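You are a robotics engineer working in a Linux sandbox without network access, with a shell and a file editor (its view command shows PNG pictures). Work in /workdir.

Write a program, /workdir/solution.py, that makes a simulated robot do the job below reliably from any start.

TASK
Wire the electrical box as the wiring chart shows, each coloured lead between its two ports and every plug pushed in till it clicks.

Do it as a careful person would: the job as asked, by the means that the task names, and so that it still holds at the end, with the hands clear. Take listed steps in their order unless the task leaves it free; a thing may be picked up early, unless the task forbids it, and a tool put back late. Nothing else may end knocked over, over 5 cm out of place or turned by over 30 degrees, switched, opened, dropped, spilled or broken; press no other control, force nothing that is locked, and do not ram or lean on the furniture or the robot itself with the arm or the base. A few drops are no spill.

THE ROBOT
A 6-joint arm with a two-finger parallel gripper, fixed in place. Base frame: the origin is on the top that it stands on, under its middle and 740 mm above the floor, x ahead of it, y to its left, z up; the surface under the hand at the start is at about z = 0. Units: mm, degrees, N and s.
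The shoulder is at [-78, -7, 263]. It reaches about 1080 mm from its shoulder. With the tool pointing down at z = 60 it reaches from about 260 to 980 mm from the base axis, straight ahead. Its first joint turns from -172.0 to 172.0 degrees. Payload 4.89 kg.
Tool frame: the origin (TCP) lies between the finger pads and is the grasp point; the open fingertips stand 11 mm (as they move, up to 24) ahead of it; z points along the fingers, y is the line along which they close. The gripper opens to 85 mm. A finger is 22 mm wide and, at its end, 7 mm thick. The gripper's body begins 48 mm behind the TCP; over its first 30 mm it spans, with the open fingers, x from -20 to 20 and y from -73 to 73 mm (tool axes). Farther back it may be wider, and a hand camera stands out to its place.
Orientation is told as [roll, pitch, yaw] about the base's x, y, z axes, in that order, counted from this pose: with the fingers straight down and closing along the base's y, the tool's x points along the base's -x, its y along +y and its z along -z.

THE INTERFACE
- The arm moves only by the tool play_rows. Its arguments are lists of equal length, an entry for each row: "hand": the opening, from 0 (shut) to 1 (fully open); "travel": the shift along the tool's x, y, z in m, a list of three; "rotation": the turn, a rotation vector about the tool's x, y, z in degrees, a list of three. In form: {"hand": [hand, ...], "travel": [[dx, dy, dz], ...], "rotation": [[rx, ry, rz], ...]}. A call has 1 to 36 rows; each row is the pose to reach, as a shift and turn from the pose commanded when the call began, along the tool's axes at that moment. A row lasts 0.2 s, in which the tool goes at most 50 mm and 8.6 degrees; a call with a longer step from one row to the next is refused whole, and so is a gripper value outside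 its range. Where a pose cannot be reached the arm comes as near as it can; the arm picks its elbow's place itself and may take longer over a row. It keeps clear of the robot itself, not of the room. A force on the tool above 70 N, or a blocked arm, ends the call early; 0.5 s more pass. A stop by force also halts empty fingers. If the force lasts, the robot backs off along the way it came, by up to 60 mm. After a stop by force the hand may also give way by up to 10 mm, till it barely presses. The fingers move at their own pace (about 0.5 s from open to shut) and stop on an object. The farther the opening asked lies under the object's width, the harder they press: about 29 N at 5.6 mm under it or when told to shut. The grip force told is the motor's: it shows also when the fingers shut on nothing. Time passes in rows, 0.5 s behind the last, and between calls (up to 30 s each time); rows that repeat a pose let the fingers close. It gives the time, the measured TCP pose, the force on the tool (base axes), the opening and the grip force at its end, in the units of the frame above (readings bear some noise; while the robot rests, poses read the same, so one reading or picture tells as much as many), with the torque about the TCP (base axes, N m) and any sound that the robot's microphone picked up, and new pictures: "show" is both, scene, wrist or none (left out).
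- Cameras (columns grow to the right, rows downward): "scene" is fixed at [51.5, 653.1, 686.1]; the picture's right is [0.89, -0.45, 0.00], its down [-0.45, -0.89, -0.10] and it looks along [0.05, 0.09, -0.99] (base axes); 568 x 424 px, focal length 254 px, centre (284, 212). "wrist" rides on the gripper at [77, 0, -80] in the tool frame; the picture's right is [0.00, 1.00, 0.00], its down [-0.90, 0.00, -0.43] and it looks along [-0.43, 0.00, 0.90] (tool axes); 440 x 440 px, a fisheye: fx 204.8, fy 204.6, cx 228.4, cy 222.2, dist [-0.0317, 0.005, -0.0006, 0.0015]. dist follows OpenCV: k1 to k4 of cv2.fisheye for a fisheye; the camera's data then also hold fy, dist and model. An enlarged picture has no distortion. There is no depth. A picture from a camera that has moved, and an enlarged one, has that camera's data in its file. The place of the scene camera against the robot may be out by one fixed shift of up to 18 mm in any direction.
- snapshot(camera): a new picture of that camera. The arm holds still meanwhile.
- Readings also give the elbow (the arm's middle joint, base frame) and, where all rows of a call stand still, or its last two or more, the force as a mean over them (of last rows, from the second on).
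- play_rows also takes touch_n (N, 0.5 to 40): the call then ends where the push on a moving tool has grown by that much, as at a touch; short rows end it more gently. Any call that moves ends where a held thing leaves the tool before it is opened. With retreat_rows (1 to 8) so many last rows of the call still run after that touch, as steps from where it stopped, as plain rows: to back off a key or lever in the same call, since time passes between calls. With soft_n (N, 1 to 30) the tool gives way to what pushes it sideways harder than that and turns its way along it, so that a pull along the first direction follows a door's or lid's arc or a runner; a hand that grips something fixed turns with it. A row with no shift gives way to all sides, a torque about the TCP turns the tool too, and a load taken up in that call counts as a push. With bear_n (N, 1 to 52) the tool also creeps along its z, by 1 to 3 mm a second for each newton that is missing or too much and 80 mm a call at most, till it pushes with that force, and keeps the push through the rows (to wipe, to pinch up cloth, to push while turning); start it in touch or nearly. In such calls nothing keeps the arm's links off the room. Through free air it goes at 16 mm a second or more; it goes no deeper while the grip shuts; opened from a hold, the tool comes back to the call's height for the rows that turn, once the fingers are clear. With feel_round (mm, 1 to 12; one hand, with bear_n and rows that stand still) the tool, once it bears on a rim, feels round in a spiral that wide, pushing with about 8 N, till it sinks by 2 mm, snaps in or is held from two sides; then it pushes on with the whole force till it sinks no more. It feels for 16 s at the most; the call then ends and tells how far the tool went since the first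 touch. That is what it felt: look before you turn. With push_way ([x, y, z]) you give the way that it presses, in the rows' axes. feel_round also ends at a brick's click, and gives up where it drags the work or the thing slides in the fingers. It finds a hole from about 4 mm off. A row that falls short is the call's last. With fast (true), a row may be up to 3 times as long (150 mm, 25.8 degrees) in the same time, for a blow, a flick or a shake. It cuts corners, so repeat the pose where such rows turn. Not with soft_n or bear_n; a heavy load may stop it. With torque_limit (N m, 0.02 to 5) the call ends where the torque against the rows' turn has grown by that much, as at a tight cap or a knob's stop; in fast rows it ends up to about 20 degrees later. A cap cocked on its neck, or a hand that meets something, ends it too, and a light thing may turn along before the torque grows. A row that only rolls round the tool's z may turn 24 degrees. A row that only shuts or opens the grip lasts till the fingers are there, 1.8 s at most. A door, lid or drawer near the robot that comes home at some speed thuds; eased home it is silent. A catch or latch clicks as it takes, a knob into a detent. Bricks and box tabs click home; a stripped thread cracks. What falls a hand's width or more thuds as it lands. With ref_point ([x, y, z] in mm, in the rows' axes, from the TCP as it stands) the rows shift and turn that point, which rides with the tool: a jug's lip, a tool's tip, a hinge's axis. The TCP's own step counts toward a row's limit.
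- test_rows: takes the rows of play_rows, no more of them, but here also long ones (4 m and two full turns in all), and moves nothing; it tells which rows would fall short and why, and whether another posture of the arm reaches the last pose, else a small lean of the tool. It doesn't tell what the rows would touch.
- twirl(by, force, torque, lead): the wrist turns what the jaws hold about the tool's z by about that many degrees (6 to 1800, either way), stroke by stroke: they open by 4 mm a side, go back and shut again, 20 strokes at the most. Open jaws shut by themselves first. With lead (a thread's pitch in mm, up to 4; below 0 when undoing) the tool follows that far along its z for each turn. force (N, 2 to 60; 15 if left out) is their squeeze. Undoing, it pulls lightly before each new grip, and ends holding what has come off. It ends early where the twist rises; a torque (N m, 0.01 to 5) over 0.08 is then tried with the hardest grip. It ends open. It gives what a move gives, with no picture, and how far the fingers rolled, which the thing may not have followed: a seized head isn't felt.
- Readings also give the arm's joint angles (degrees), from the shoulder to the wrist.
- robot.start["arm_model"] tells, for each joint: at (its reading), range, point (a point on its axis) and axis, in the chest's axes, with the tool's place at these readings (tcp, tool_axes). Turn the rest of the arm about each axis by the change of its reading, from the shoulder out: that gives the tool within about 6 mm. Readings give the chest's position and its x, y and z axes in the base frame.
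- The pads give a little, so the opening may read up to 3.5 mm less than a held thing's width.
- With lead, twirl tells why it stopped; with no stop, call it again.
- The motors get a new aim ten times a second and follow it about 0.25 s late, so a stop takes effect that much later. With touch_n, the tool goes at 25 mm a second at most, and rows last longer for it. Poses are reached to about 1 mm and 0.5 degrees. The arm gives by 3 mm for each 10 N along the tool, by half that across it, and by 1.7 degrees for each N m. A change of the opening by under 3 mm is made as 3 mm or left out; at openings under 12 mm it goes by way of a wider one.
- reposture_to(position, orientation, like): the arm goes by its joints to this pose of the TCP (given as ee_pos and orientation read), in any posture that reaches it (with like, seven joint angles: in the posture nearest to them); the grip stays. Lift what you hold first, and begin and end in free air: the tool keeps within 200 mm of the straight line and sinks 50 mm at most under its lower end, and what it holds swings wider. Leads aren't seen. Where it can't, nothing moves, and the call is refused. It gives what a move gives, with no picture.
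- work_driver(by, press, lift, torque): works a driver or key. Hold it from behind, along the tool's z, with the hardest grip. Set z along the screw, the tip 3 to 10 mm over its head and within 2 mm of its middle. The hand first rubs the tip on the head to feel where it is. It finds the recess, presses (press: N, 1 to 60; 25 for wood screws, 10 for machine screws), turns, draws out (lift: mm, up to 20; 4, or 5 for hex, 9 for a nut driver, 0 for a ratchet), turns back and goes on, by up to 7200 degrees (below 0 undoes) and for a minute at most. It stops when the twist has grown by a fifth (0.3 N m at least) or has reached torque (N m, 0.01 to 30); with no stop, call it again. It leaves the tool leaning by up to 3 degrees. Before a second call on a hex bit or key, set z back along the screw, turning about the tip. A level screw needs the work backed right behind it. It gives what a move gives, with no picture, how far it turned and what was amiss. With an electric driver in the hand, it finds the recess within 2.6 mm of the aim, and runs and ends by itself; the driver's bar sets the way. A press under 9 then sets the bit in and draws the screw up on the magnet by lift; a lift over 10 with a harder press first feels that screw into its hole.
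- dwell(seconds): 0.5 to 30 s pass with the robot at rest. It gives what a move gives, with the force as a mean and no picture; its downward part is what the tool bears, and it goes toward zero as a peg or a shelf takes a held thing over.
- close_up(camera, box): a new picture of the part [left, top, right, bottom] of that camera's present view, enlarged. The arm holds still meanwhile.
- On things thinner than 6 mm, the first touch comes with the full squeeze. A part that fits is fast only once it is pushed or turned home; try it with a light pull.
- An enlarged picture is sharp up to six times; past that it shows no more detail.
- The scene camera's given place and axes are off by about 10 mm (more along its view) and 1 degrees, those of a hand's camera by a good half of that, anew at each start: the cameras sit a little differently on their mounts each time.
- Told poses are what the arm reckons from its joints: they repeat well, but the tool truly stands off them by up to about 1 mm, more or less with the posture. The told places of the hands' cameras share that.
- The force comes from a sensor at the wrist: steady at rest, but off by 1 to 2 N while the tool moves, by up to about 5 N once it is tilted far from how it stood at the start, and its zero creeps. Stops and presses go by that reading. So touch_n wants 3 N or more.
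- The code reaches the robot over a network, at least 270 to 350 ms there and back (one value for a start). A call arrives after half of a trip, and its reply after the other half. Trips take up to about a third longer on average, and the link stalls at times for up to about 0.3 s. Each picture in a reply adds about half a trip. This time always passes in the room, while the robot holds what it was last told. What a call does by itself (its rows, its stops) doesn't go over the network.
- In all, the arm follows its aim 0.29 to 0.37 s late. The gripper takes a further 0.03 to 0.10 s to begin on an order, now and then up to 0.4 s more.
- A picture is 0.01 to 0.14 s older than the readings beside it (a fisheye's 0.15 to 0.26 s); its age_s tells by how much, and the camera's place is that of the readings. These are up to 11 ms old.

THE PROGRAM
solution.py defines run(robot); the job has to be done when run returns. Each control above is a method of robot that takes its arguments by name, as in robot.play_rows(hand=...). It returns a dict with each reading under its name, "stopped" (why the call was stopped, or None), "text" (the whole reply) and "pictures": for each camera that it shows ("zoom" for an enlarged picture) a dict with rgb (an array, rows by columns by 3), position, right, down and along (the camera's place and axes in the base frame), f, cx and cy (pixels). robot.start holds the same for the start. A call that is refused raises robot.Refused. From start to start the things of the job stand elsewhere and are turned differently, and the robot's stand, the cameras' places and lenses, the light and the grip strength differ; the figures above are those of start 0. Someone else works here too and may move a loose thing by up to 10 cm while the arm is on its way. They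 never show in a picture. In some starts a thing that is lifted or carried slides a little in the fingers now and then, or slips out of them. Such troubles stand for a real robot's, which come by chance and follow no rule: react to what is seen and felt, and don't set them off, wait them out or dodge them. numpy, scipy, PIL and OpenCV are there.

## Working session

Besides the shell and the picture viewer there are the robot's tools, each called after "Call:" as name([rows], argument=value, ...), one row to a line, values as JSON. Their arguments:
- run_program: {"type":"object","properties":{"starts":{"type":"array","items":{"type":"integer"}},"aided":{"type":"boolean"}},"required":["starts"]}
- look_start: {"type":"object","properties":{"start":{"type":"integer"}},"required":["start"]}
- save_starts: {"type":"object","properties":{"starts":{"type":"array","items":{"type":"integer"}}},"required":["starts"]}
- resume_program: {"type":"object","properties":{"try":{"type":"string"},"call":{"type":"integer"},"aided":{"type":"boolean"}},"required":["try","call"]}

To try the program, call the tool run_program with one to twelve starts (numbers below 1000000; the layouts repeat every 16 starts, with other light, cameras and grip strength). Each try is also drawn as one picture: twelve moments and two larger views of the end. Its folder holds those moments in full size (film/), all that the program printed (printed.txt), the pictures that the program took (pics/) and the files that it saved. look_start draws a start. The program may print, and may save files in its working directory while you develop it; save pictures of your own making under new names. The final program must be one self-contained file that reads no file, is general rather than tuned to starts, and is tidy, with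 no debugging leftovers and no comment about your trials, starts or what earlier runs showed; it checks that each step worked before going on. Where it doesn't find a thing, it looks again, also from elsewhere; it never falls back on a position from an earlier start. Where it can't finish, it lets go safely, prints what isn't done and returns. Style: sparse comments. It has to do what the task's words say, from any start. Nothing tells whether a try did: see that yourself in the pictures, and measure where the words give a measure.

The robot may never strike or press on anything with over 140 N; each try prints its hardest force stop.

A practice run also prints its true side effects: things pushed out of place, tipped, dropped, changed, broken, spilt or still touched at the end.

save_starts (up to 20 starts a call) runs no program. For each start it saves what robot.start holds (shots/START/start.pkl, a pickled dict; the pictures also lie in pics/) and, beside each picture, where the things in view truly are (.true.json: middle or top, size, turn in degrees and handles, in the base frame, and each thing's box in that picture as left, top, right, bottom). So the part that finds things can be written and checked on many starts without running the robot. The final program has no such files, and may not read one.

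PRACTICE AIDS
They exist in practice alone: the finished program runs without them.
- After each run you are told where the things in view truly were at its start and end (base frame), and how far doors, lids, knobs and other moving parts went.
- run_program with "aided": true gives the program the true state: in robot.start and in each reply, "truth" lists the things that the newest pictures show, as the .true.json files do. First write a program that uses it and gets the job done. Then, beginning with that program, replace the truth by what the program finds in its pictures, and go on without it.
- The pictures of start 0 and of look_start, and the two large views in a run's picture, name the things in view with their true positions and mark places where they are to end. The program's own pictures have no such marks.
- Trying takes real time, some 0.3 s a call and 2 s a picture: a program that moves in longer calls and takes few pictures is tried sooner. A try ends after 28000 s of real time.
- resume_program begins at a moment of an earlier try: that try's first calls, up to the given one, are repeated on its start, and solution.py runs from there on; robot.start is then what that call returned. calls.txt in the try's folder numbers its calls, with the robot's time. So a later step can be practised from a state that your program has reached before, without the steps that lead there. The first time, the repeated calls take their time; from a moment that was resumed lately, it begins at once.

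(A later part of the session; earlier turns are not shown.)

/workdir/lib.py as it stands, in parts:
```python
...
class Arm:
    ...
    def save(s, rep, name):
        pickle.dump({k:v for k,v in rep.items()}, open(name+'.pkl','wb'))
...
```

View /tmp/m1.png

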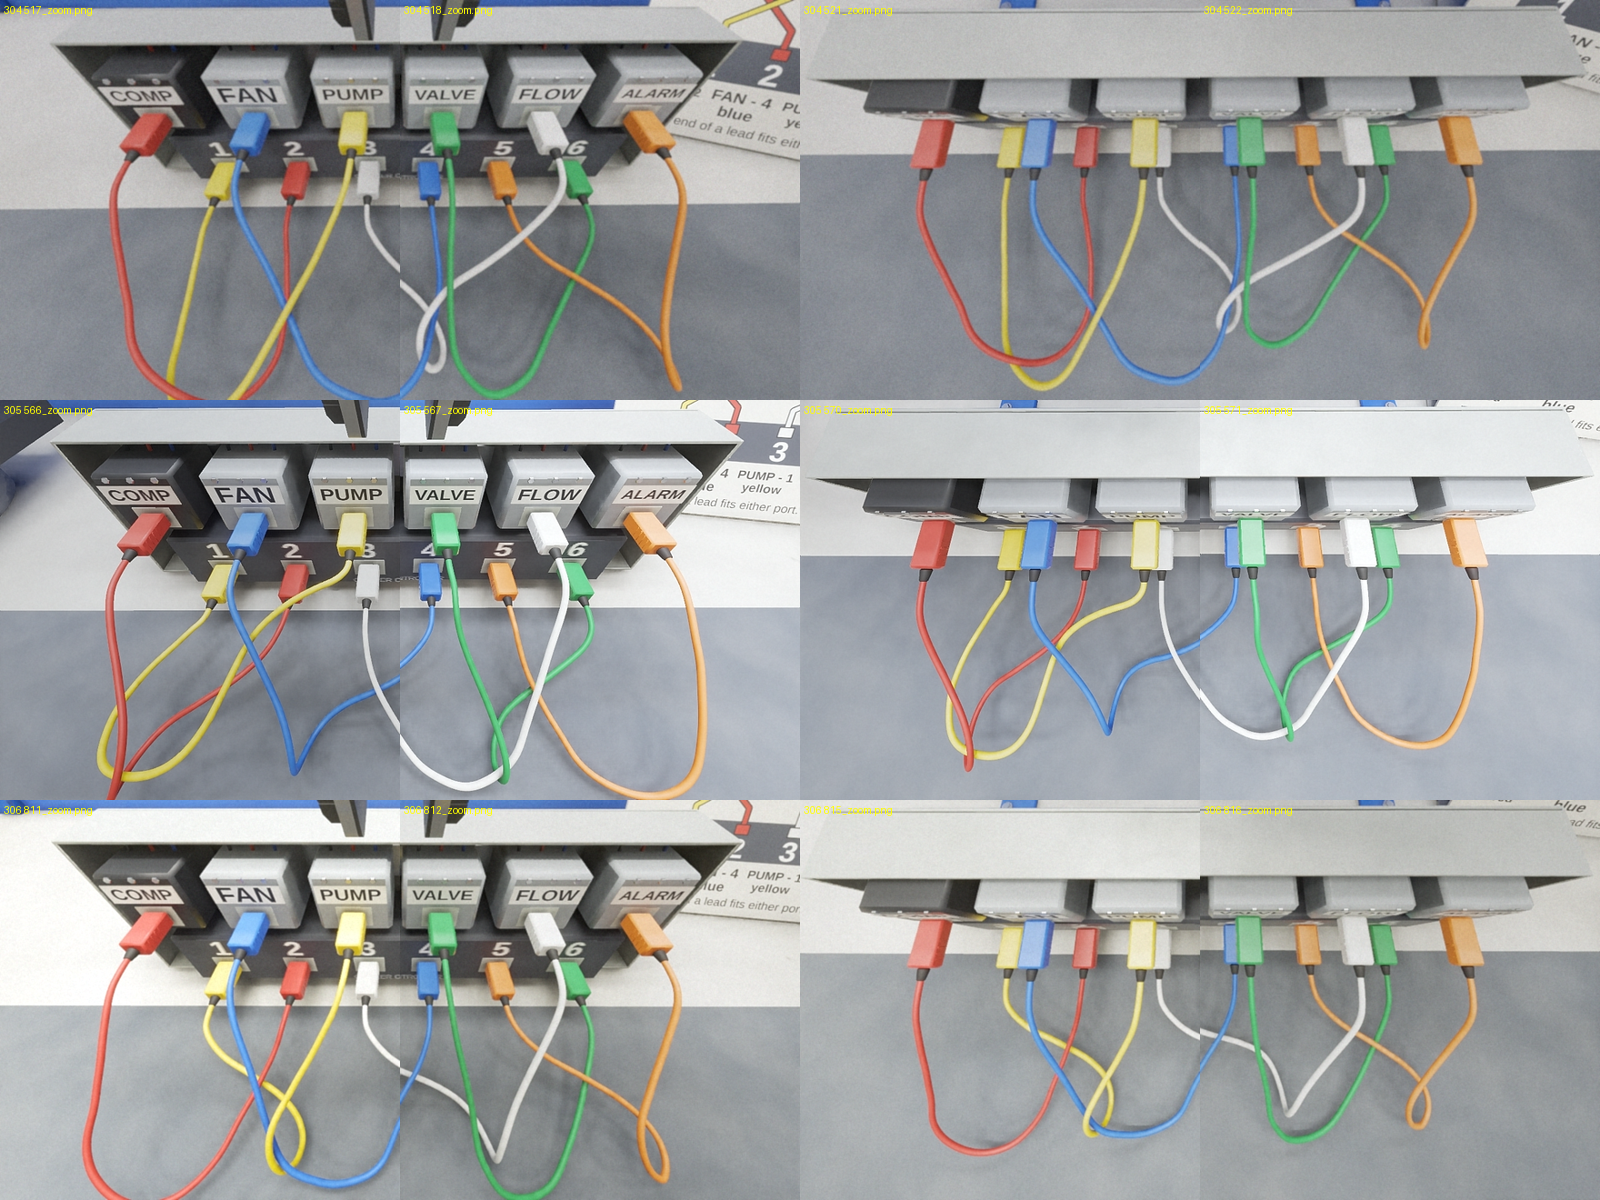

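```bash
cd /workdir && cat > endmont.py <<'E'
import sys,glob,os
from PIL import Image, ImageDraw
t=sys.argv[1]; starts=sys.argv[3:]; out=sys.argv[2]
W=400; H=230
im=Image.new('RGB',(W*4,H*len(starts)))
for r,s in enumerate(starts):
    f=sorted(glob.glob(f'runs/{t}_start{s}/pics/*_zoom.png'),key=lambda p:int(os.path.basename(p).split('_')[0]))[-4:]
    for c,p in enumerate(f):
        a=Image.open(p).convert('RGB').resize((W,W)).rotate(180).crop((0,50,W,50+H))
        ImageDraw.Draw(a).text((4,4),f'{s}',fill=(255,0,0))
        im.paste(a,(c*W,r*H))
im.save(out)
E
python3 endmont.py 067 /tmp/m2.png 307 308 309 310 311; python3 endmont.py 067 /tmp/m3.png 312 313 314 315
```

```text
(no output)
```

View /tmp/m2.png

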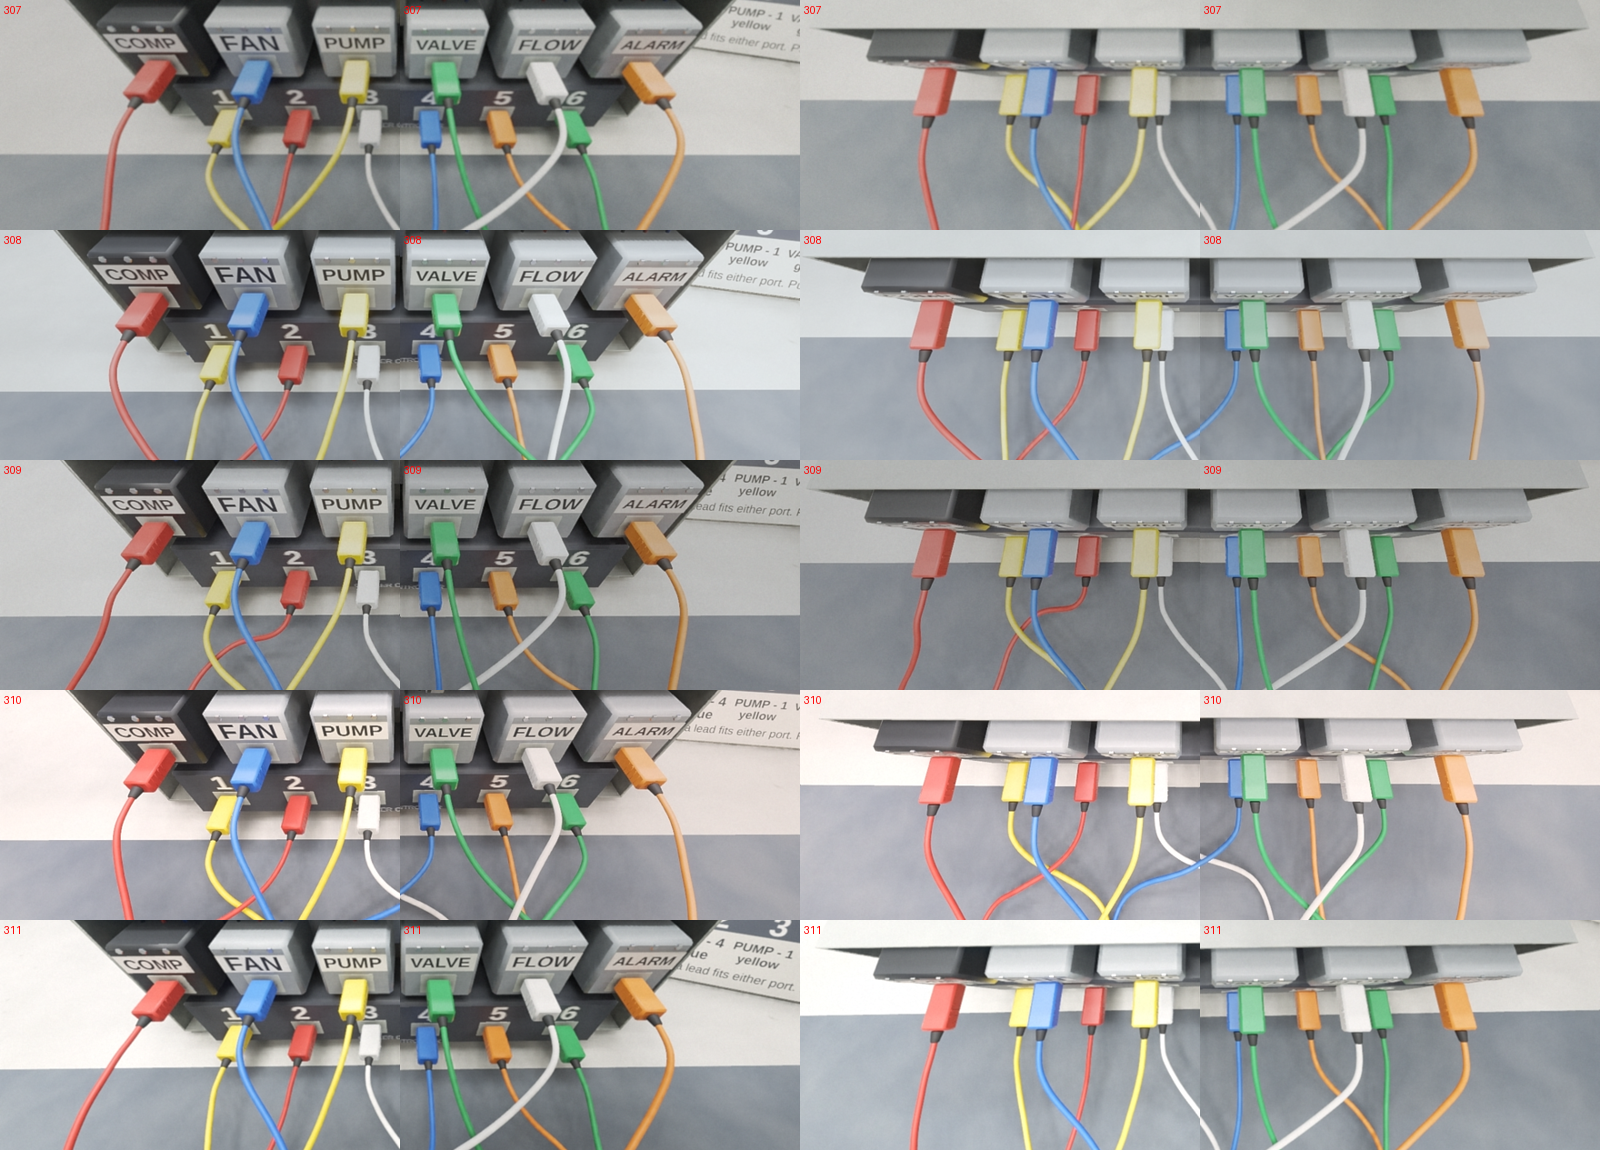

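View /tmp/m3.png

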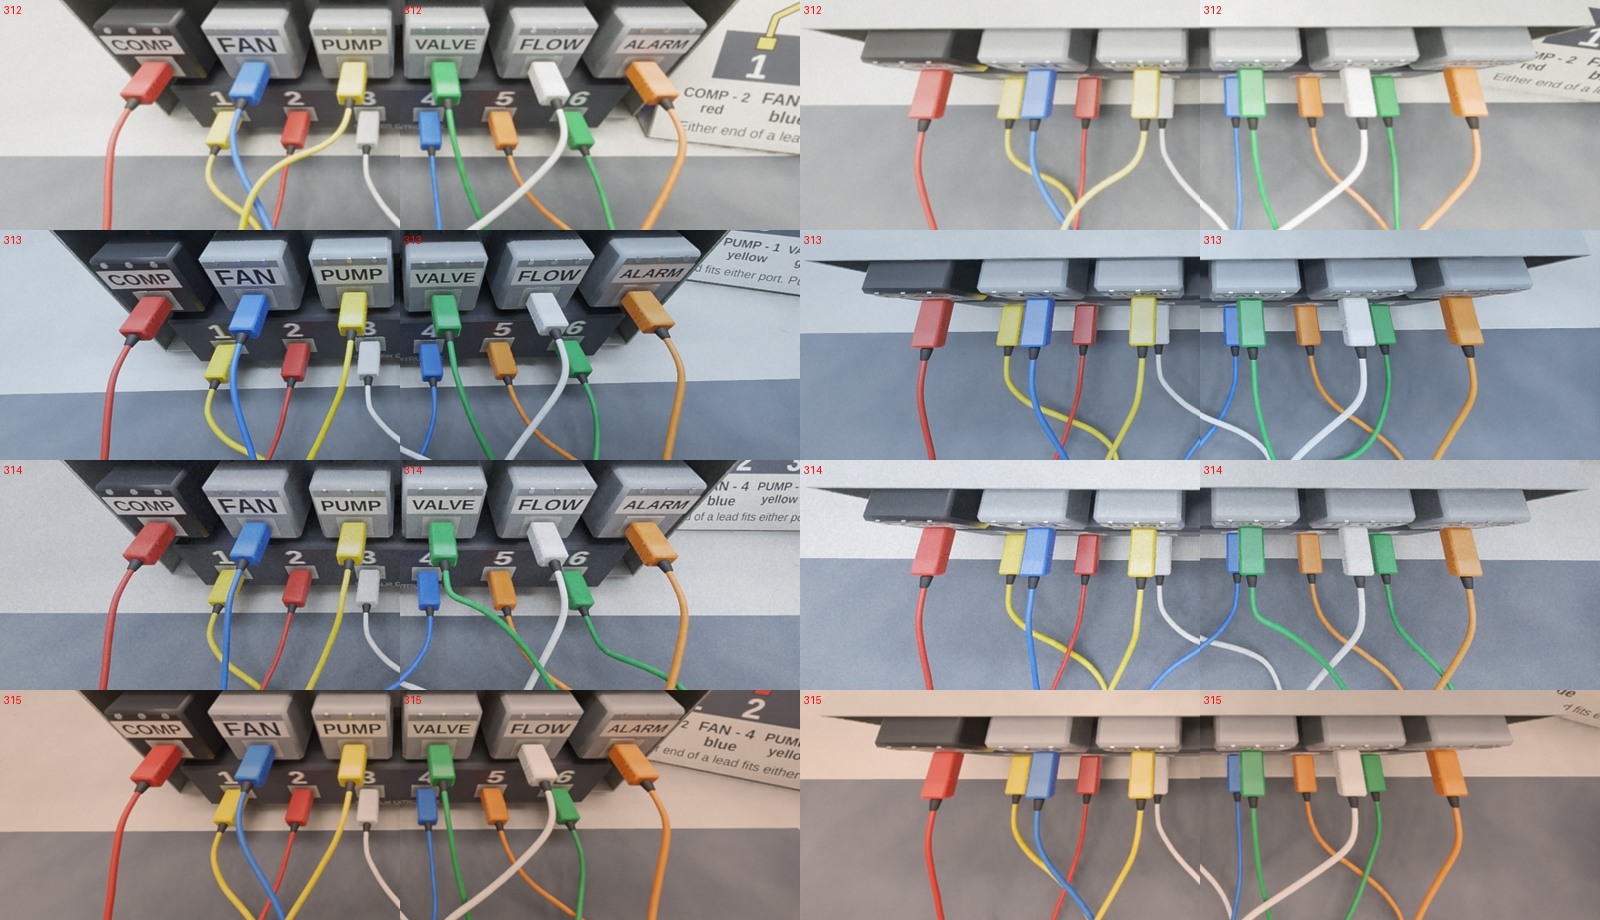

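Call:
run_program(starts=[316,317,318,319,332,333,334,335,322,324,329,330])

```text
start 316: the program ran to its end; ended at 837 s after 484 calls; force stops 0; side effects: none; picture: runs/068_start316/film.png
truly, at the start (base frame, mm): green lead middle [964.0, -69.0, 3.0]; green plug middle [965.0, -177.0, 7.0], turned 167.0 degrees; green plug middle [915.0, -165.0, 7.0], turned 167.0 degrees; red lead middle [864.0, -18.0, 3.0]; red plug middle [840.0, -123.0, 7.0], turned 153.0 degrees; red plug middle [794.0, -99.0, 7.0], turned 153.0 degrees; orange lead middle [701.0, -13.0, 3.0]; orange plug middle [695.0, -120.0, 7.0], turned 163.0 degrees; orange plug middle [646.0, -105.0, 7.0], turned 163.0 degrees; yellow lead middle [609.0, -97.0, 8.0]; yellow plug middle [654.0, -192.0, 7.0], turned -167.0 degrees; yellow plug middle [603.0, -203.0, 7.0], turned -167.0 degrees; blue lead middle [485.0, -44.0, 3.0]; blue plug middle [504.0, -150.0, 7.0], turned 176.0 degrees; blue plug middle [452.0, -147.0, 7.0], turned 176.0 degrees; white lead middle [336.0, -75.0, 3.0]
truly, at the end (base frame, mm): green lead middle [500.0, -112.0, 58.0]; green plug middle [562.0, -209.0, 106.0], turned -180.0 degrees; green plug middle [440.0, -209.0, 40.0], turned 180.0 degrees; red lead middle [741.0, -109.0, 58.0]; red plug middle [790.0, -209.0, 106.0], turned 180.0 degrees; red plug middle [696.0, -209.0, 40.0], turned -180.0 degrees; orange lead middle [457.0, -120.0, 52.0]; orange plug middle [410.0, -209.0, 106.0], turned 180.0 degrees; orange plug middle [504.0, -209.0, 40.0], turned -180.0 degrees; yellow lead middle [701.0, -121.0, 56.0]; yellow plug middle [638.0, -209.0, 106.0], turned 179.0 degrees; yellow plug middle [760.0, -209.0, 40.0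], turned -180.0 degrees; blue lead middle [648.0, -117.0, 50.0]; blue plug middle [714.0, -209.0, 106.0], turned 179.0 degrees; blue plug middle [568.0, -209.0, 40.0], turned 180.0 degrees; white lead middle [552.0, -122.0, 52.0]
All six leads are plugged in as the chart shows.

start 317: the program ran to its end; ended at 896 s after 550 calls; force stops 0; side effects: none; picture: runs/068_start317/film.png
truly, at the start (base frame, mm): green lead middle [-8.0, 888.0, 3.0]; green plug middle [93.0, 925.0, 7.0], turned -84.0 degrees; green plug middle [98.0, 874.0, 7.0], turned -84.0 degrees; red lead middle [77.0, 725.0, 3.0]; red plug middle [184.0, 722.0, 7.0], turned -106.0 degrees; red plug middle [170.0, 672.0, 7.0], turned -106.0 degrees; orange lead middle [74.0, 583.0, 4.0]; orange plug middle [178.0, 591.0, 7.0], turned -95.0 degrees; orange plug middle [173.0, 539.0, 7.0], turned -95.0 degrees; yellow lead middle [-21.0, 607.0, 3.0]; yellow plug middle [83.0, 583.0, 7.0], turned -117.0 degrees; yellow plug middle [59.0, 537.0, 7.0], turned -117.0 degrees; blue lead middle [-2.0, 451.0, 3.0]; blue plug middle [104.0, 472.0, 7.0], turned -92.0 degrees; blue plug middle [102.0, 420.0, 7.0], turned -92.0 degrees; white lead middle [37.0, 297.0, 3.0]
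truly, at the end (base frame, mm): green lead middle [116.0, 509.0, 46.0]; green plug middle [209.0, 562.0, 106.0], turned -90.0 degrees; green plug middle [209.0, 440.0, 40.0], turned -90.0 degrees; red lead middle [116.0, 753.0, 44.0]; red plug middle [209.0, 790.0, 106.0], turned -90.0 degrees; red plug middle [209.0, 696.0, 40.0], turned -90.0 degrees; orange lead middle [120.0, 449.0, 52.0]; orange plug middle [209.0, 410.0, 106.0], turned -90.0 degrees; orange plug middle [209.0, 504.0, 40.0], turned -90.0 degrees; yellow lead middle [120.0, 694.0, 59.0]; yellow plug middle [209.0, 638.0, 106.0], turned -90.0 degrees; yellow plug middle [209.0, 760.0, 40.0], turned -90.0 degrees; blue lead middle [114.0, 632.0, 67.0]; blue plug middle [209.0, 714.0, 106.0], turned -90.0 degrees; blue plug middle [209.0, 568.0, 40.0], turned -90.0 degrees; white lead middle [126.0, 566.0, 59.0]
All six leads are plugged in as the chart shows.

start 318: the program ran to its end; ended at 803 s after 471 calls; force stops 0; side effects: none; picture: runs/068_start318/film.png
truly, at the start (base frame, mm): green lead middle [455.0, -178.0, 3.0]; green plug middle [456.0, -70.0, 7.0], turned -15.0 degrees; green plug middle [507.0, -84.0, 7.0], turned -15.0 degrees; red lead middle [450.0, -286.0, 4.0]; red plug middle [457.0, -179.0, 7.0], turned -18.0 degrees; red plug middle [507.0, -196.0, 7.0], turned -18.0 degrees; orange lead middle [669.0, -171.0, 4.0]; orange plug middle [617.0, -77.0, 7.0], turned 16.0 degrees; orange plug middle [667.0, -64.0, 7.0], turned 16.0 degrees; yellow lead middle [750.0, -170.0, 9.0]; yellow plug middle [761.0, -67.0, 7.0], turned -18.0 degrees; yellow plug middle [811.0, -83.0, 7.0], turned -18.0 degrees; blue lead middle [695.0, -242.0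, 3.0]; blue plug middle [725.0, -139.0, 7.0], turned -31.0 degrees; blue plug middle [771.0, -165.0, 7.0], turned -30.0 degrees; white lead middle [1004.0, -246.0, 3.0]
truly, at the end (base frame, mm): green lead middle [747.0, -127.0, 52.0]; green plug middle [810.0, -41.0, 40.0], turned 0.0 degrees; green plug middle [688.0, -41.0, 106.0], turned 0.0 degrees; red lead middle [498.0, -135.0, 47.0]; red plug middle [460.0, -41.0, 106.0], turned 0.0 degrees; red plug middle [554.0, -41.0, 40.0], turned 0.0 degrees; orange lead middle [788.0, -140.0, 62.0]; orange plug middle [746.0, -41.0, 40.0], turned 0.0 degrees; orange plug middle [840.0, -41.0, 106.0], turned 0.0 degrees; yellow lead middle [554.0, -133.0, 48.0]; yellow plug middle [490.0, -41.0, 40.0], turned 0.0 degrees; yellow plug middle [612.0, -41.0, 106.0], turned 0.0 degrees; blue lead middle [598.0, -123.0, 46.0]; blue plug middle [682.0, -41.0, 40.0], turned 0.0 degrees; blue plug middle [536.0, -41.0, 106.0], turned 0.0 degrees; white lead middle [696.0, -135.0, 53.0]
All six leads are plugged in as the chart shows.

start 319: the program ran to its end; ended at 1105 s after 681 calls; force stops 0; side effects: none; picture: runs/068_start319/film.png
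truly, at the start (base frame, mm): green lead middle [327.0, -223.0, 3.0]; green plug middle [245.0, -154.0, 7.0], turned 37.0 degrees; green plug middle [287.0, -123.0, 7.0], turned 37.0 degrees; red lead middle [424.0, -315.0, 3.0]; red plug middle [379.0, -218.0, 7.0], turned 11.0 degrees; red plug middle [430.0, -208.0, 7.0], turned 11.0 degrees; orange lead middle [545.0, -245.0, 3.0]; orange plug middle [488.0, -155.0, 7.0], turned 21.0 degrees; orange plug middle [536.0, -138.0, 7.0], turned 17.0 degrees; yellow lead middle [625.0, -282.0, 3.0]; yellow plug middle [615.0, -179.0, 7.0], turned -9.0 degrees; yellow plug middle [661.0, -180.0, 7.0], turned -11.0 degrees; blue lead middle [815.0, -279.0, 3.0]; blue plug middle [771.0, -180.0, 7.0], turned 13.0 degrees; blue plug middle [821.0, -172.0, 7.0], turned 10.0 degrees; white lead middle [945.0, -311.0, 3.0]
truly, at the end (base frame, mm): green lead middle [694.0, -176.0, 50.0]; green plug middle [760.0, -91.0, 40.0], turned 0.0 degrees; green plug middle [638.0, -91.0, 106.0], turned 0.0 degrees; red lead middle [447.0, -179.0, 48.0]; red plug middle [504.0, -91.0, 40.0], turned 0.0 degrees; red plug middle [410.0, -91.0, 106.0], turned 0.0 degrees; orange lead middle [736.0, -190.0, 63.0]; orange plug middle [696.0, -91.0, 40.0], turned 0.0 degrees; orange plug middle [790.0, -91.0, 106.0], turned 0.0 degrees; yellow lead middle [507.0, -183.0, 46.0]; yellow plug middle [440.0, -91.0, 40.0], turned 0.0 degrees; yellow plug middle [562.0, -91.0, 106.0], turned 0.0 degrees; blue lead middle [550.0, -175.0, 48.0]; blue plug middle [632.0, -91.0, 40.0], turned 0.0 degrees; blue plug middle [486.0, -91.0, 106.0], turned 0.0 degrees; white lead middle [649.0, -184.0, 51.0]
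Looking again: the plug lies on its side; its partner may do better
Looking again: no part of the cord can be taken
Looking again: the plug is not where it was
Looking again: the plug is not where it was
Looking again: the plug is not where it was
Looking again: no part of the cord can be taken
All six leads are plugged in as the chart shows.

start 332: the program ran to its end; ended at 877 s after 521 calls; force stops 0; side effects: none; picture: runs/068_start332/film.png
truly, at the start (base frame, mm): green lead middle [964.0, -69.0, 3.0]; green plug middle [965.0, -177.0, 7.0], turned 167.0 degrees; green plug middle [915.0, -165.0, 7.0], turned 167.0 degrees; red lead middle [864.0, -18.0, 3.0]; red plug middle [840.0, -123.0, 7.0], turned 153.0 degrees; red plug middle [794.0, -99.0, 7.0], turned 153.0 degrees; orange lead middle [701.0, -13.0, 3.0]; orange plug middle [695.0, -120.0, 7.0], turned 163.0 degrees; orange plug middle [646.0, -105.0, 7.0], turned 163.0 degrees; yellow lead middle [609.0, -97.0, 8.0]; yellow plug middle [654.0, -192.0, 7.0], turned -167.0 degrees; yellow plug middle [603.0, -203.0, 7.0], turned -167.0 degrees; blue lead middle [485.0, -44.0, 3.0]; blue plug middle [504.0, -150.0, 7.0], turned 176.0 degrees; blue plug middle [452.0, -147.0, 7.0], turned 176.0 degrees; white lead middle [336.0, -75.0, 3.0]
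truly, at the end (base frame, mm): green lead middle [508.0, -115.0, 49.0]; green plug middle [562.0, -209.0, 106.0], turned -180.0 degrees; green plug middle [440.0, -209.0, 40.0], turned 180.0 degrees; red lead middle [744.0, -110.0, 57.0]; red plug middle [790.0, -209.0, 106.0], turned -180.0 degrees; red plug middle [696.0, -209.0, 40.0], turned -180.0 degrees; orange lead middle [445.0, -121.0, 50.0]; orange plug middle [410.0, -209.0, 106.0], turned -180.0 degrees; orange plug middle [504.0, -209.0, 40.0], turned -180.0 degrees; yellow lead middle [703.0, -124.0, 54.0]; yellow plug middle [638.0, -209.0, 106.0], turned 179.0 degrees; yellow plug middle [760.0, -209.0, 40.0], turned -180.0 degrees; blue lead middle [646.0, -115.0, 53.0]; blue plug middle [714.0, -209.0, 106.0], turned -180.0 degrees; blue plug middle [568.0, -209.0, 40.0], turned 180.0 degrees; white lead middle [551.0, -124.0, 53.0]
All six leads are plugged in as the chart shows.

start 333: the program ran to its end; ended at 1221 s after 768 calls; force stops 0; side effects: none; picture: runs/068_start333/film.png
truly, at the start (base frame, mm): green lead middle [-9.0, 888.0, 3.0]; green plug middle [92.0, 925.0, 7.0], turned -84.0 degrees; green plug middle [98.0, 874.0, 7.0], turned -83.0 degrees; red lead middle [77.0, 725.0, 3.0]; red plug middle [184.0, 722.0, 7.0], turned -106.0 degrees; red plug middle [170.0, 672.0, 7.0], turned -106.0 degrees; orange lead middle [74.0, 584.0, 4.0]; orange plug middle [177.0, 591.0, 7.0], turned -95.0 degrees; orange plug middle [172.0, 539.0, 7.0], turned -95.0 degrees; yellow lead middle [-21.0, 607.0, 3.0]; yellow plug middle [83.0, 583.0, 7.0], turned -117.0 degrees; yellow plug middle [59.0, 537.0, 7.0], turned -117.0 degrees; blue lead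 middle [-2.0, 451.0, 3.0]; blue plug middle [104.0, 472.0, 7.0], turned -92.0 degrees; blue plug middle [101.0, 420.0, 7.0], turned -92.0 degrees; white lead middle [37.0, 297.0, 3.0]
truly, at the end (base frame, mm): green lead middle [120.0, 507.0, 41.0]; green plug middle [208.0, 441.0, 40.0], turned -93.0 degrees; green plug middle [209.0, 562.0, 106.0], turned -90.0 degrees; red lead middle [119.0, 757.0, 41.0]; red plug middle [209.0, 790.0, 106.0], turned -90.0 degrees; red plug middle [209.0, 696.0, 40.0], turned -90.0 degrees; orange lead middle [120.0, 453.0, 52.0]; orange plug middle [209.0, 410.0, 106.0], turned -90.0 degrees; orange plug middle [209.0, 504.0, 40.0], turned -90.0 degrees; yellow lead middle [126.0, 689.0, 49.0]; yellow plug middle [209.0, 638.0, 106.0], turned -90.0 degrees; yellow plug middle [209.0, 760.0, 40.0], turned -90.0 degrees; blue lead middle [126.0, 648.0, 57.0]; blue plug middle [209.0, 568.0, 40.0], turned -90.0 degrees; blue plug middle [209.0, 714.0, 106.0], turned -90.0 degrees; white lead middle [124.0, 551.0, 52.0]
Looking again: stopped in row 10: the force on the tool changed by as much as was asked; the commanded pose now lies on the row's line, as far along as the tool got
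Looking again: a finger came down on something
Looking again: a finger came down on something
All six leads are plugged in as the chart shows.

start 334: the program ran to its end; ended at 896 s after 540 calls; force stops 0; side effects: none; picture: runs/068_start334/film.png
truly, at the start (base frame, mm): green lead middle [455.0, -178.0, 3.0]; green plug middle [456.0, -70.0, 7.0], turned -15.0 degrees; green plug middle [507.0, -84.0, 7.0], turned -15.0 degrees; red lead middle [450.0, -286.0, 4.0]; red plug middle [457.0, -179.0, 7.0], turned -18.0 degrees; red plug middle [507.0, -196.0, 7.0], turned -18.0 degrees; orange lead middle [669.0, -171.0, 4.0]; orange plug middle [617.0, -77.0, 7.0], turned 16.0 degrees; orange plug middle [667.0, -64.0, 7.0], turned 16.0 degrees; yellow lead middle [750.0, -170.0, 9.0]; yellow plug middle [761.0, -67.0, 7.0], turned -18.0 degrees; yellow plug middle [811.0, -83.0, 7.0], turned -18.0 degrees; blue lead middle [695.0, -242.0, 3.0]; blue plug middle [725.0, -139.0, 7.0], turned -31.0 degrees; blue plug middle [771.0, -165.0, 7.0], turned -30.0 degrees; white lead middle [1004.0, -246.0, 3.0]
truly, at the end (base frame, mm): green lead middle [744.0, -121.0, 47.0]; green plug middle [810.0, -41.0, 40.0], turned 0.0 degrees; green plug middle [688.0, -41.0, 106.0], turned 0.0 degrees; red lead middle [476.0, -118.0, 65.0]; red plug middle [553.0, -41.0, 40.0], turned -3.0 degrees; red plug middle [460.0, -41.0, 106.0], turned 0.0 degrees; orange lead middle [792.0, -139.0, 57.0]; orange plug middle [746.0, -41.0, 40.0], turned 0.0 degrees; orange plug middle [840.0, -41.0, 106.0], turned 0.0 degrees; yellow lead middle [554.0, -134.0, 50.0]; yellow plug middle [490.0, -41.0, 40.0], turned 0.0 degrees; yellow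 plug middle [612.0, -41.0, 106.0], turned 0.0 degrees; blue lead middle [595.0, -121.0, 45.0]; blue plug middle [682.0, -41.0, 40.0], turned 0.0 degrees; blue plug middle [536.0, -41.0, 106.0], turned 0.0 degrees; white lead middle [698.0, -133.0, 49.0]
Looking again: the fingers did not close on the plug
Looking again: the fingers did not close on the plug
All six leads are plugged in as the chart shows.

start 335: the program ran to its end; ended at 840 s after 472 calls; force stops 0; side effects: none; picture: runs/068_start335/film.png
truly, at the start (base frame, mm): green lead middle [327.0, -223.0, 3.0]; green plug middle [245.0, -154.0, 7.0], turned 37.0 degrees; green plug middle [287.0, -123.0, 7.0], turned 37.0 degrees; red lead middle [424.0, -315.0, 3.0]; red plug middle [379.0, -218.0, 7.0], turned 11.0 degrees; red plug middle [430.0, -208.0, 7.0], turned 11.0 degrees; orange lead middle [545.0, -245.0, 3.0]; orange plug middle [488.0, -155.0, 7.0], turned 21.0 degrees; orange plug middle [536.0, -138.0, 7.0], turned 17.0 degrees; yellow lead middle [625.0, -282.0, 3.0]; yellow plug middle [615.0, -179.0, 7.0], turned -9.0 degrees; yellow plug middle [661.0, -180.0, 7.0], turned -11.0 degrees; blue lead middle [815.0, -279.0, 3.0]; blue plug middle [771.0, -180.0, 7.0], turned 13.0 degrees; blue plug middle [821.0, -172.0, 7.0], turned 10.0 degrees; white lead middle [945.0, -311.0, 3.0]
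truly, at the end (base frame, mm): green lead middle [696.0, -178.0, 52.0]; green plug middle [760.0, -91.0, 40.0], turned 0.0 degrees; green plug middle [638.0, -91.0, 106.0], turned 0.0 degrees; red lead middle [458.0, -179.0, 51.0]; red plug middle [504.0, -91.0, 40.0], turned 0.0 degrees; red plug middle [410.0, -91.0, 106.0], turned 0.0 degrees; orange lead middle [738.0, -191.0, 63.0]; orange plug middle [696.0, -91.0, 40.0], turned 0.0 degrees; orange plug middle [790.0, -91.0, 106.0], turned 0.0 degrees; yellow lead middle [501.0, -188.0, 59.0]; yellow plug middle [440.0, -91.0, 40.0], turned 0.0 degrees; yellow plug middle [562.0, -91.0, 106.0], turned 0.0 degrees; blue lead middle [566.0, -177.0, 64.0]; blue plug middle [632.0, -91.0, 40.0], turned 0.0 degrees; blue plug middle [486.0, -91.0, 106.0], turned 1.0 degrees; white lead middle [628.0, -185.0, 79.0]
All six leads are plugged in as the chart shows.

start 322: the program ran to its end; ended at 1659 s after 1052 calls; force stops 0; side effects: none; picture: runs/068_start322/film.png
truly, at the start (base frame, mm): green lead middle [941.0, -114.0, 3.0]; green plug middle [997.0, -206.0, 7.0], turned -163.0 degrees; green plug middle [947.0, -221.0, 7.0], turned -163.0 degrees; red lead middle [839.0, -72.0, 3.0]; red plug middle [896.0, -162.0, 7.0], turned -162.0 degrees; red plug middle [847.0, -178.0, 7.0], turned -162.0 degrees; orange lead middle [745.0, -70.0, 3.0]; orange plug middle [791.0, -167.0, 7.0], turned -168.0 degrees; orange plug middle [740.0, -177.0, 7.0], turned -168.0 degrees; yellow lead middle [567.0, -74.0, 3.0]; yellow plug middle [593.0, -178.0, 7.0], turned 180.0 degrees; yellow plug middle [541.0, -178.0, 7.0], turned 180.0 degrees; blue lead middle [321.0, -71.0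, 3.0]; blue plug middle [354.0, -173.0, 7.0], turned -176.0 degrees; blue plug middle [302.0, -177.0, 7.0], turned -176.0 degrees; white lead middle [233.0, -126.0, 3.0]
truly, at the end (base frame, mm): green lead middle [500.0, -112.0, 56.0]; green plug middle [562.0, -209.0, 106.0], turned -180.0 degrees; green plug middle [440.0, -209.0, 40.0], turned 180.0 degrees; red lead middle [737.0, -109.0, 65.0]; red plug middle [790.0, -209.0, 106.0], turned -180.0 degrees; red plug middle [696.0, -209.0, 40.0], turned -180.0 degrees; orange lead middle [457.0, -121.0, 51.0]; orange plug middle [410.0, -209.0, 106.0], turned 180.0 degrees; orange plug middle [504.0, -209.0, 40.0], turned -180.0 degrees; yellow lead middle [699.0, -120.0, 57.0]; yellow plug middle [638.0, -209.0, 106.0], turned 180.0 degrees; yellow plug middle [760.0, -209.0, 40.0], turned -180.0 degrees; blue lead middle [641.0, -115.0, 72.0]; blue plug middle [714.0, -209.0, 106.0], turned -180.0 degrees; blue plug middle [568.0, -209.0, 40.0], turned 180.0 degrees; white lead middle [541.0, -157.0, 74.0]
Looking again: there is no way to carry the plug
Looking again: there is no way to carry the plug
Looking again: no clear grasp reaches the plug
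Looking again: the plug slipped out
Looking again: the fingers did not close on the plug
Looking again: the plug lies on its side; its partner may do better
Looking again: a finger came down on something
All six leads are plugged in as the chart shows.

start 324: the program ran to its end; ended at 775 s after 441 calls; force stops 0; side effects: none; picture: runs/068_start324/film.png
truly, at the start (base frame, mm): green lead middle [364.0, 85.0, 4.0]; green plug middle [306.0, 177.0, 7.0], turned 16.0 degrees; green plug middle [356.0, 191.0, 7.0], turned 16.0 degrees; red lead middle [401.0, 11.0, 3.0]; red plug middle [369.0, 113.0, 7.0], turned 3.0 degrees; red plug middle [421.0, 116.0, 7.0], turned 3.0 degrees; orange lead middle [535.0, -19.0, 3.0]; orange plug middle [496.0, 80.0, 7.0], turned 7.0 degrees; orange plug middle [548.0, 87.0, 7.0], turned 7.0 degrees; yellow lead middle [843.0, 15.0, 3.0]; yellow plug middle [805.0, 115.0, 7.0], turned 7.0 degrees; yellow plug middle [856.0, 122.0, 7.0], turned 7.0 degrees; blue lead middle [781.0, -85.0, 3.0]; blue plug middle [797.0, 22.0, 7.0], turned -22.0 degrees; blue plug middle [845.0, 2.0, 7.0], turned -22.0 degrees; white lead middle [989.0, 60.0, 3.0]
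truly, at the end (base frame, mm): green lead middle [737.0, 75.0, 48.0]; green plug middle [810.0, 159.0, 40.0], turned 0.0 degrees; green plug middle [688.0, 159.0, 106.0], turned 0.0 degrees; red lead middle [507.0, 72.0, 50.0]; red plug middle [554.0, 159.0, 40.0], turned 0.0 degrees; red plug middle [460.0, 159.0, 106.0], turned 0.0 degrees; orange lead middle [801.0, 64.0, 49.0]; orange plug middle [746.0, 159.0, 40.0], turned 0.0 degrees; orange plug middle [840.0, 159.0, 106.0], turned 0.0 degrees; yellow lead middle [551.0, 62.0, 58.0]; yellow plug middle [490.0, 159.0, 40.0], turned 0.0 degrees; yellow plug middle [612.0, 159.0, 106.0], turned 0.0 degrees; blue lead middle [618.0, 73.0, 64.0]; blue plug middle [682.0, 159.0, 40.0], turned 0.0 degrees; blue plug middle [536.0, 159.0, 106.0], turned 0.0 degrees; white lead middle [680.0, 64.0, 73.0]
All six leads are plugged in as the chart shows.

start 329: the program ran to its end; ended at 1070 s after 957 calls; force stops 0; side effects: none; picture: runs/068_start329/film.png
truly, at the start (base frame, mm): green lead middle [581.0, 489.0, 3.0]; green plug middle [662.0, 422.0, 7.0], turned -139.0 degrees; green plug middle [623.0, 388.0, 7.0], turned -139.0 degrees; red lead middle [476.0, 576.0, 3.0]; red plug middle [534.0, 485.0, 7.0], turned -162.0 degrees; red plug middle [484.0, 469.0, 7.0], turned -162.0 degrees; orange lead middle [418.0, 374.0, 3.0]; orange plug middle [525.0, 368.0, 7.0], turned -107.0 degrees; orange plug middle [509.0, 319.0, 7.0], turned -107.0 degrees; yellow lead middle [330.0, 229.0, 3.0]; yellow plug middle [407.0, 155.0, 7.0], turned -148.0 degrees; yellow plug middle [363.0, 127.0, 7.0], turned -148.0 degrees; blue lead middle [406.0, 278.0, 3.0]; blue plug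 middle [509.0, 247.0, 7.0], turned -121.0 degrees; blue plug middle [482.0, 202.0, 7.0], turned -121.0 degrees; white lead middle [118.0, 280.0, 2.0]
truly, at the end (base frame, mm): green lead middle [412.0, 241.0, 60.0]; green plug middle [424.0, 128.0, 40.0], turned -135.0 degrees; green plug middle [510.0, 214.0, 106.0], turned -135.0 degrees; red lead middle [580.0, 415.0, 42.0]; red plug middle [671.0, 375.0, 106.0], turned -135.0 degrees; red plug middle [605.0, 309.0, 40.0], turned -135.0 degrees; orange lead middle [365.0, 193.0, 48.0]; orange plug middle [403.0, 107.0, 106.0], turned -135.0 degrees; orange plug middle [469.0, 173.0, 40.0], turned -135.0 degrees; yellow lead middle [540.0, 365.0, 47.0]; yellow plug middle [564.0, 268.0, 106.0], turned -135.0 degrees; yellow plug middle [650.0, 354.0, 40.0], turned -135.0 degrees; blue lead middle [506.0, 339.0, 47.0]; blue plug middle [618.0, 322.0, 106.0], turned -135.0 degrees; blue plug middle [514.0, 218.0, 40.0], turned -135.0 degrees; white lead middle [445.0, 259.0, 44.0]
Looking again: the plug slipped out
Looking again: there is no way to carry the plug
All six leads are plugged in as the chart shows.

start 330: the program ran to its end; ended at 1341 s after 829 calls; force stops 0; side effects: none; picture: runs/068_start330/film.png
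truly, at the start (base frame, mm): green lead middle [557.0, -617.0, 3.0]; green plug middle [509.0, -713.0, 7.0], turned 139.0 degrees; green plug middle [469.0, -680.0, 7.0], turned 139.0 degrees; red lead middle [632.0, -415.0, 3.0]; red plug middle [570.0, -503.0, 7.0], turned 131.0 degrees; red plug middle [536.0, -464.0, 7.0], turned 131.0 degrees; orange lead middle [522.0, -501.0, 3.0]; orange plug middle [478.0, -601.0, 7.0], turned 136.0 degrees; orange plug middle [440.0, -565.0, 7.0], turned 136.0 degrees; yellow lead middle [377.0, -399.0, 3.0]; yellow plug middle [327.0, -493.0, 7.0], turned 138.0 degrees; yellow plug middle [288.0, -459.0, 7.0], turned 138.0 degrees; blue lead middle [255.0, -306.0, 3.0]; blue plug middle [208.0, -389.0, 7.0], turned 153.0 degrees; blue plug middle [161.0, -365.0, 7.0], turned 153.0 degrees; white lead middle [333.0, -160.0, 3.0]
truly, at the end (base frame, mm): green lead middle [351.0, -444.0, 57.0]; green plug middle [234.0, -459.0, 40.0], turned -45.0 degrees; green plug middle [320.0, -545.0, 106.0], turned -45.0 degrees; red lead middle [522.0, -612.0, 49.0]; red plug middle [481.0, -707.0, 106.0], turned 135.0 degrees; red plug middle [416.0, -638.0, 41.0], turned 137.0 degrees; orange lead middle [316.0, -410.0, 59.0]; orange plug middle [279.0, -504.0, 40.0], turned -45.0 degrees; orange plug middle [213.0, -438.0, 106.0], turned -45.0 degrees; yellow lead middle [472.0, -574.0, 48.0]; yellow plug middle [374.0, -599.0, 106.0], turned 135.0 degrees; yellow plug middle [460.0, -685.0, 40.0], turned 135.0 degrees; blue lead middle [451.0, -554.0, 46.0]; blue plug middle [428.0, -653.0, 106.0], turned 135.0 degrees; blue plug middle [324.0, -550.0, 40.0], turned 135.0 degrees; white lead middle [370.0, -472.0,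 50.0]
Looking again: the plug is not where it was
Looking again: the plug lies on its side; its partner may do better
All six leads are plugged in as the chart shows.
```

```bash
cd /workdir && python3 endmont.py 068 /tmp/m4.png 330 333 334 322 && python3 endmont.py 068 /tmp/m5.png 316 317 318 319 && python3 endmont.py 068 /tmp/m6.png 332 335 324 329
```

```text
(no output)
```

View /tmp/m4.png

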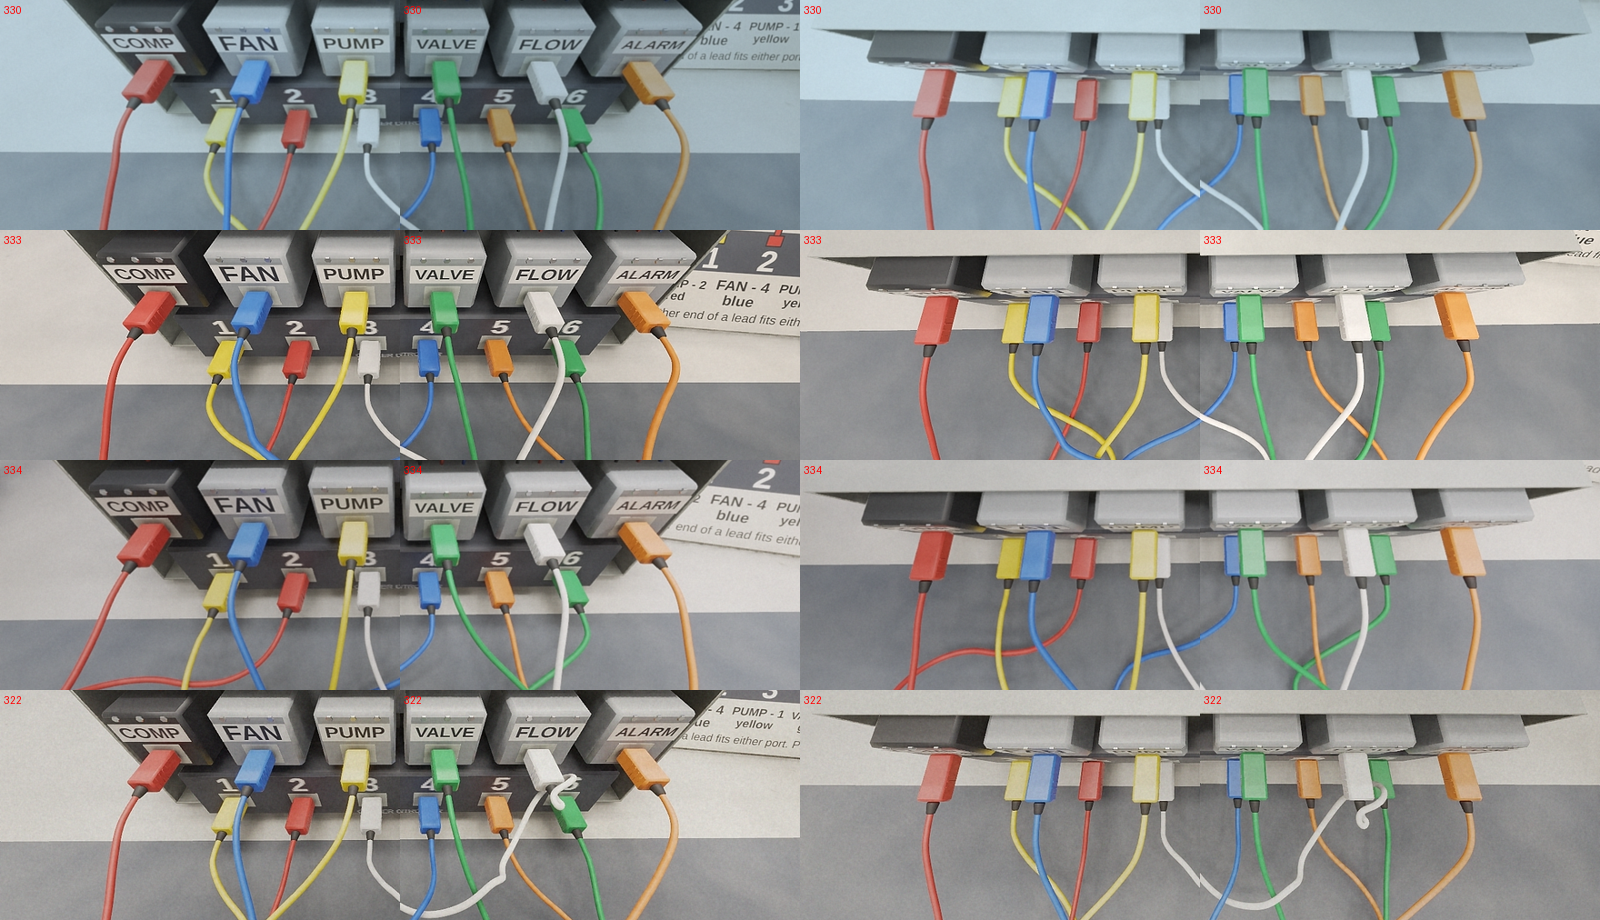

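```bash
cd /workdir && grep -n "^def \|^class \|    def " solution.py | sed -n 50,200p
```

```text
377:    def settle(self, pose, tolerance=0.35):
386:    def grip(self, opening):
390:    def press(self, way, force, rows=5, **options):
395:    def camera(self, pose=None):
402:    def look(self, points, margin=4.0):
419:def ground_layers(picture):
432:def mat_frames(pictures):
452:def hole_response(view, middle, half_y, half_z, scale):
465:def first_ports(view):
483:def port_pixels(view, reach):
495:def adjust(sightings, frame, mount):
497:    def residuals(values):
513:def find_box(arm):
534:def calibrate(arm, sightings):
562:def on_mat(points, margin=0.0):
566:def opponents(rgb):
571:def neutral_tint(view):
577:class Sight:
580:    def __init__(self, view, tint):
596:    def mask(self, colour):
601:    def leads(self, points, hidden=()):
610:    def cores(self, points):
615:    def tone(self, colour):
622:class Plug:
623:    def __init__(self, colour, pose, score=0.0):
635:    def points(self, local):
638:    def hull(self, view, part="body"):
641:    def paint(self, view, image, value, grow=0):
647:    def outline(self, view):
671:def outline_scorer(plug, sight, blur):
681:    def score(poses):
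689:def strain(poses, likely, freedom):
693:def fit_plug(plug, sights, spread, blurs=(1.6, 0.8, 0.4), rest=None):
716:def plug_kernels():
721:    def zone(at_x, half_x, at_y, half_y):
729:def find_plugs(sight, colour, low, high, seated, solids):
759:def distinct(plugs):
769:def settle_plug(plug, sights):
789:def chart_pose(sight):
800:        def sample(local, image):
808:def chart_wiring(sight, pose):
821:def read_chart(arm, tint):
842:def band(points, width):
849:def grown(mask, size):
853:def without_specks(mask):
859:class Table:
862:    def __init__(self, sights, spans, wanted, seated, solids, doubt):
876:    def sight_of(self, plug):
879:    def others(self, plug):
882:    def partner(self, plug):
885:    def shape(self, colour, rear=-27, front=-12, width=5):
890:    def breaks(self, colour, other):
900:    def meet(self, colour, other):
905:    def litter(self, colours, points, width):
909:    def beside(self, cells, reach):
913:    def cord_holds(self, colour, origin):
939:class Grasp:
942:    def __init__(self, tilt, roll, flip, along, low):
945:    def cost(self, direct):
951:    def local(self, plug, level=False):
959:    def pose(self, plug):
967:    def obstruction(self, plug, around):
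974:        def under(height):
989:def surroundings(plug, sight, others, plugged):
1011:def plug_at(port, depth):
1015:def before(port):
1020:class Hand:
1023:    def __init__(self, arm, tint):
1029:    def look(self, points, margin=4.0):
1033:    def plug_pose(self):
1036:    def approach(self, pose):
1046:    def suits(self, port, grip):
1055:    def close_on(self, plug, grasp, offset):
1077:    def holds_flat(self):
1081:    def holds_edgewise(self):
1085:    def holds_reversed(self):
1088:    def winding(self, poses):
1092:    def move(self, poses, **options):
1100:    def bring(self, poses, **options):
1105:    def carry(self, ways, then=()):
1118:    def seen_plug(self):
1132:    def line_up(self, port):
1146:    def push_home(self, port, offset=0.0):
1157:    def insert(self, port):
1175:    def press_again(self, plug, port):
1191:    def take_cord(self, colour, pose):
1207:    def release(self):
1216:    def rolled(self, place, roll):
1222:    def lay_down(self, place):
1236:    def let_go(self):
1270:class Job:
1271:    def __init__(self, arm):
1289:    def open_ports(self, colour):
1292:    def anchor(self, colour):
1296:    def covered(self, port):
1300:    def note(self, port, colour):
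1307:    def spare_cords(self, share):
1312:    def tries_at(self, colour, place, reach=15):
1316:    def visit(self, poses, vantage):
1320:    def port_sights(self, ports):
1326:    def inspect(self, vantage):
1338:    def gauge(self):
1351:    def survey(self, vantage):
1360:    def curl(self, plug):
1365:    def bend(self, plug):
1371:    def laying_costs(self):
1383:        def laying(colour, side, left, barred):
1390:        def rest(left, barred):
1398:    def direct(self, plug, grasp, port):
1409:    def grasps(self, plug, sight, port):
1425:    def on_top(self, colour):
1428:    def burden(self, colour, others):
1430:        def lead(other):
1435:    def in_lane(self, plug):
1441:    def due(self):
1448:    def choose(self, due):
1469:    def examine(self, plug):
1484:    def reach_for(self, plug, sight, port):
1495:    def pick(self, plug, port):
1515:    def lane_ways(self, port, goal):
1533:    def low_ways(self, goal):
1545:    def resting_places(self):
1557:    def crowding(self, place):
1562:    def serves(self, place, port, flip):
1569:    def free_places(self, port):
1581:    def overshoot(self, place, swing):
1589:    def staging_ways(self, port):
1607:    def wring(self):
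1611:        def out(length, height, turned=0):
1624:    def transfer(self, plug, port):
1642:    def still_end(self, colour):
1650:    def pulls(self, colour, pose, hold, origin):
1666:    def tug(self, colour):
1690:    def step(self, vantage):
1718:    def work(self):
1731:    def undone(self):
1737:def run(robot):
```

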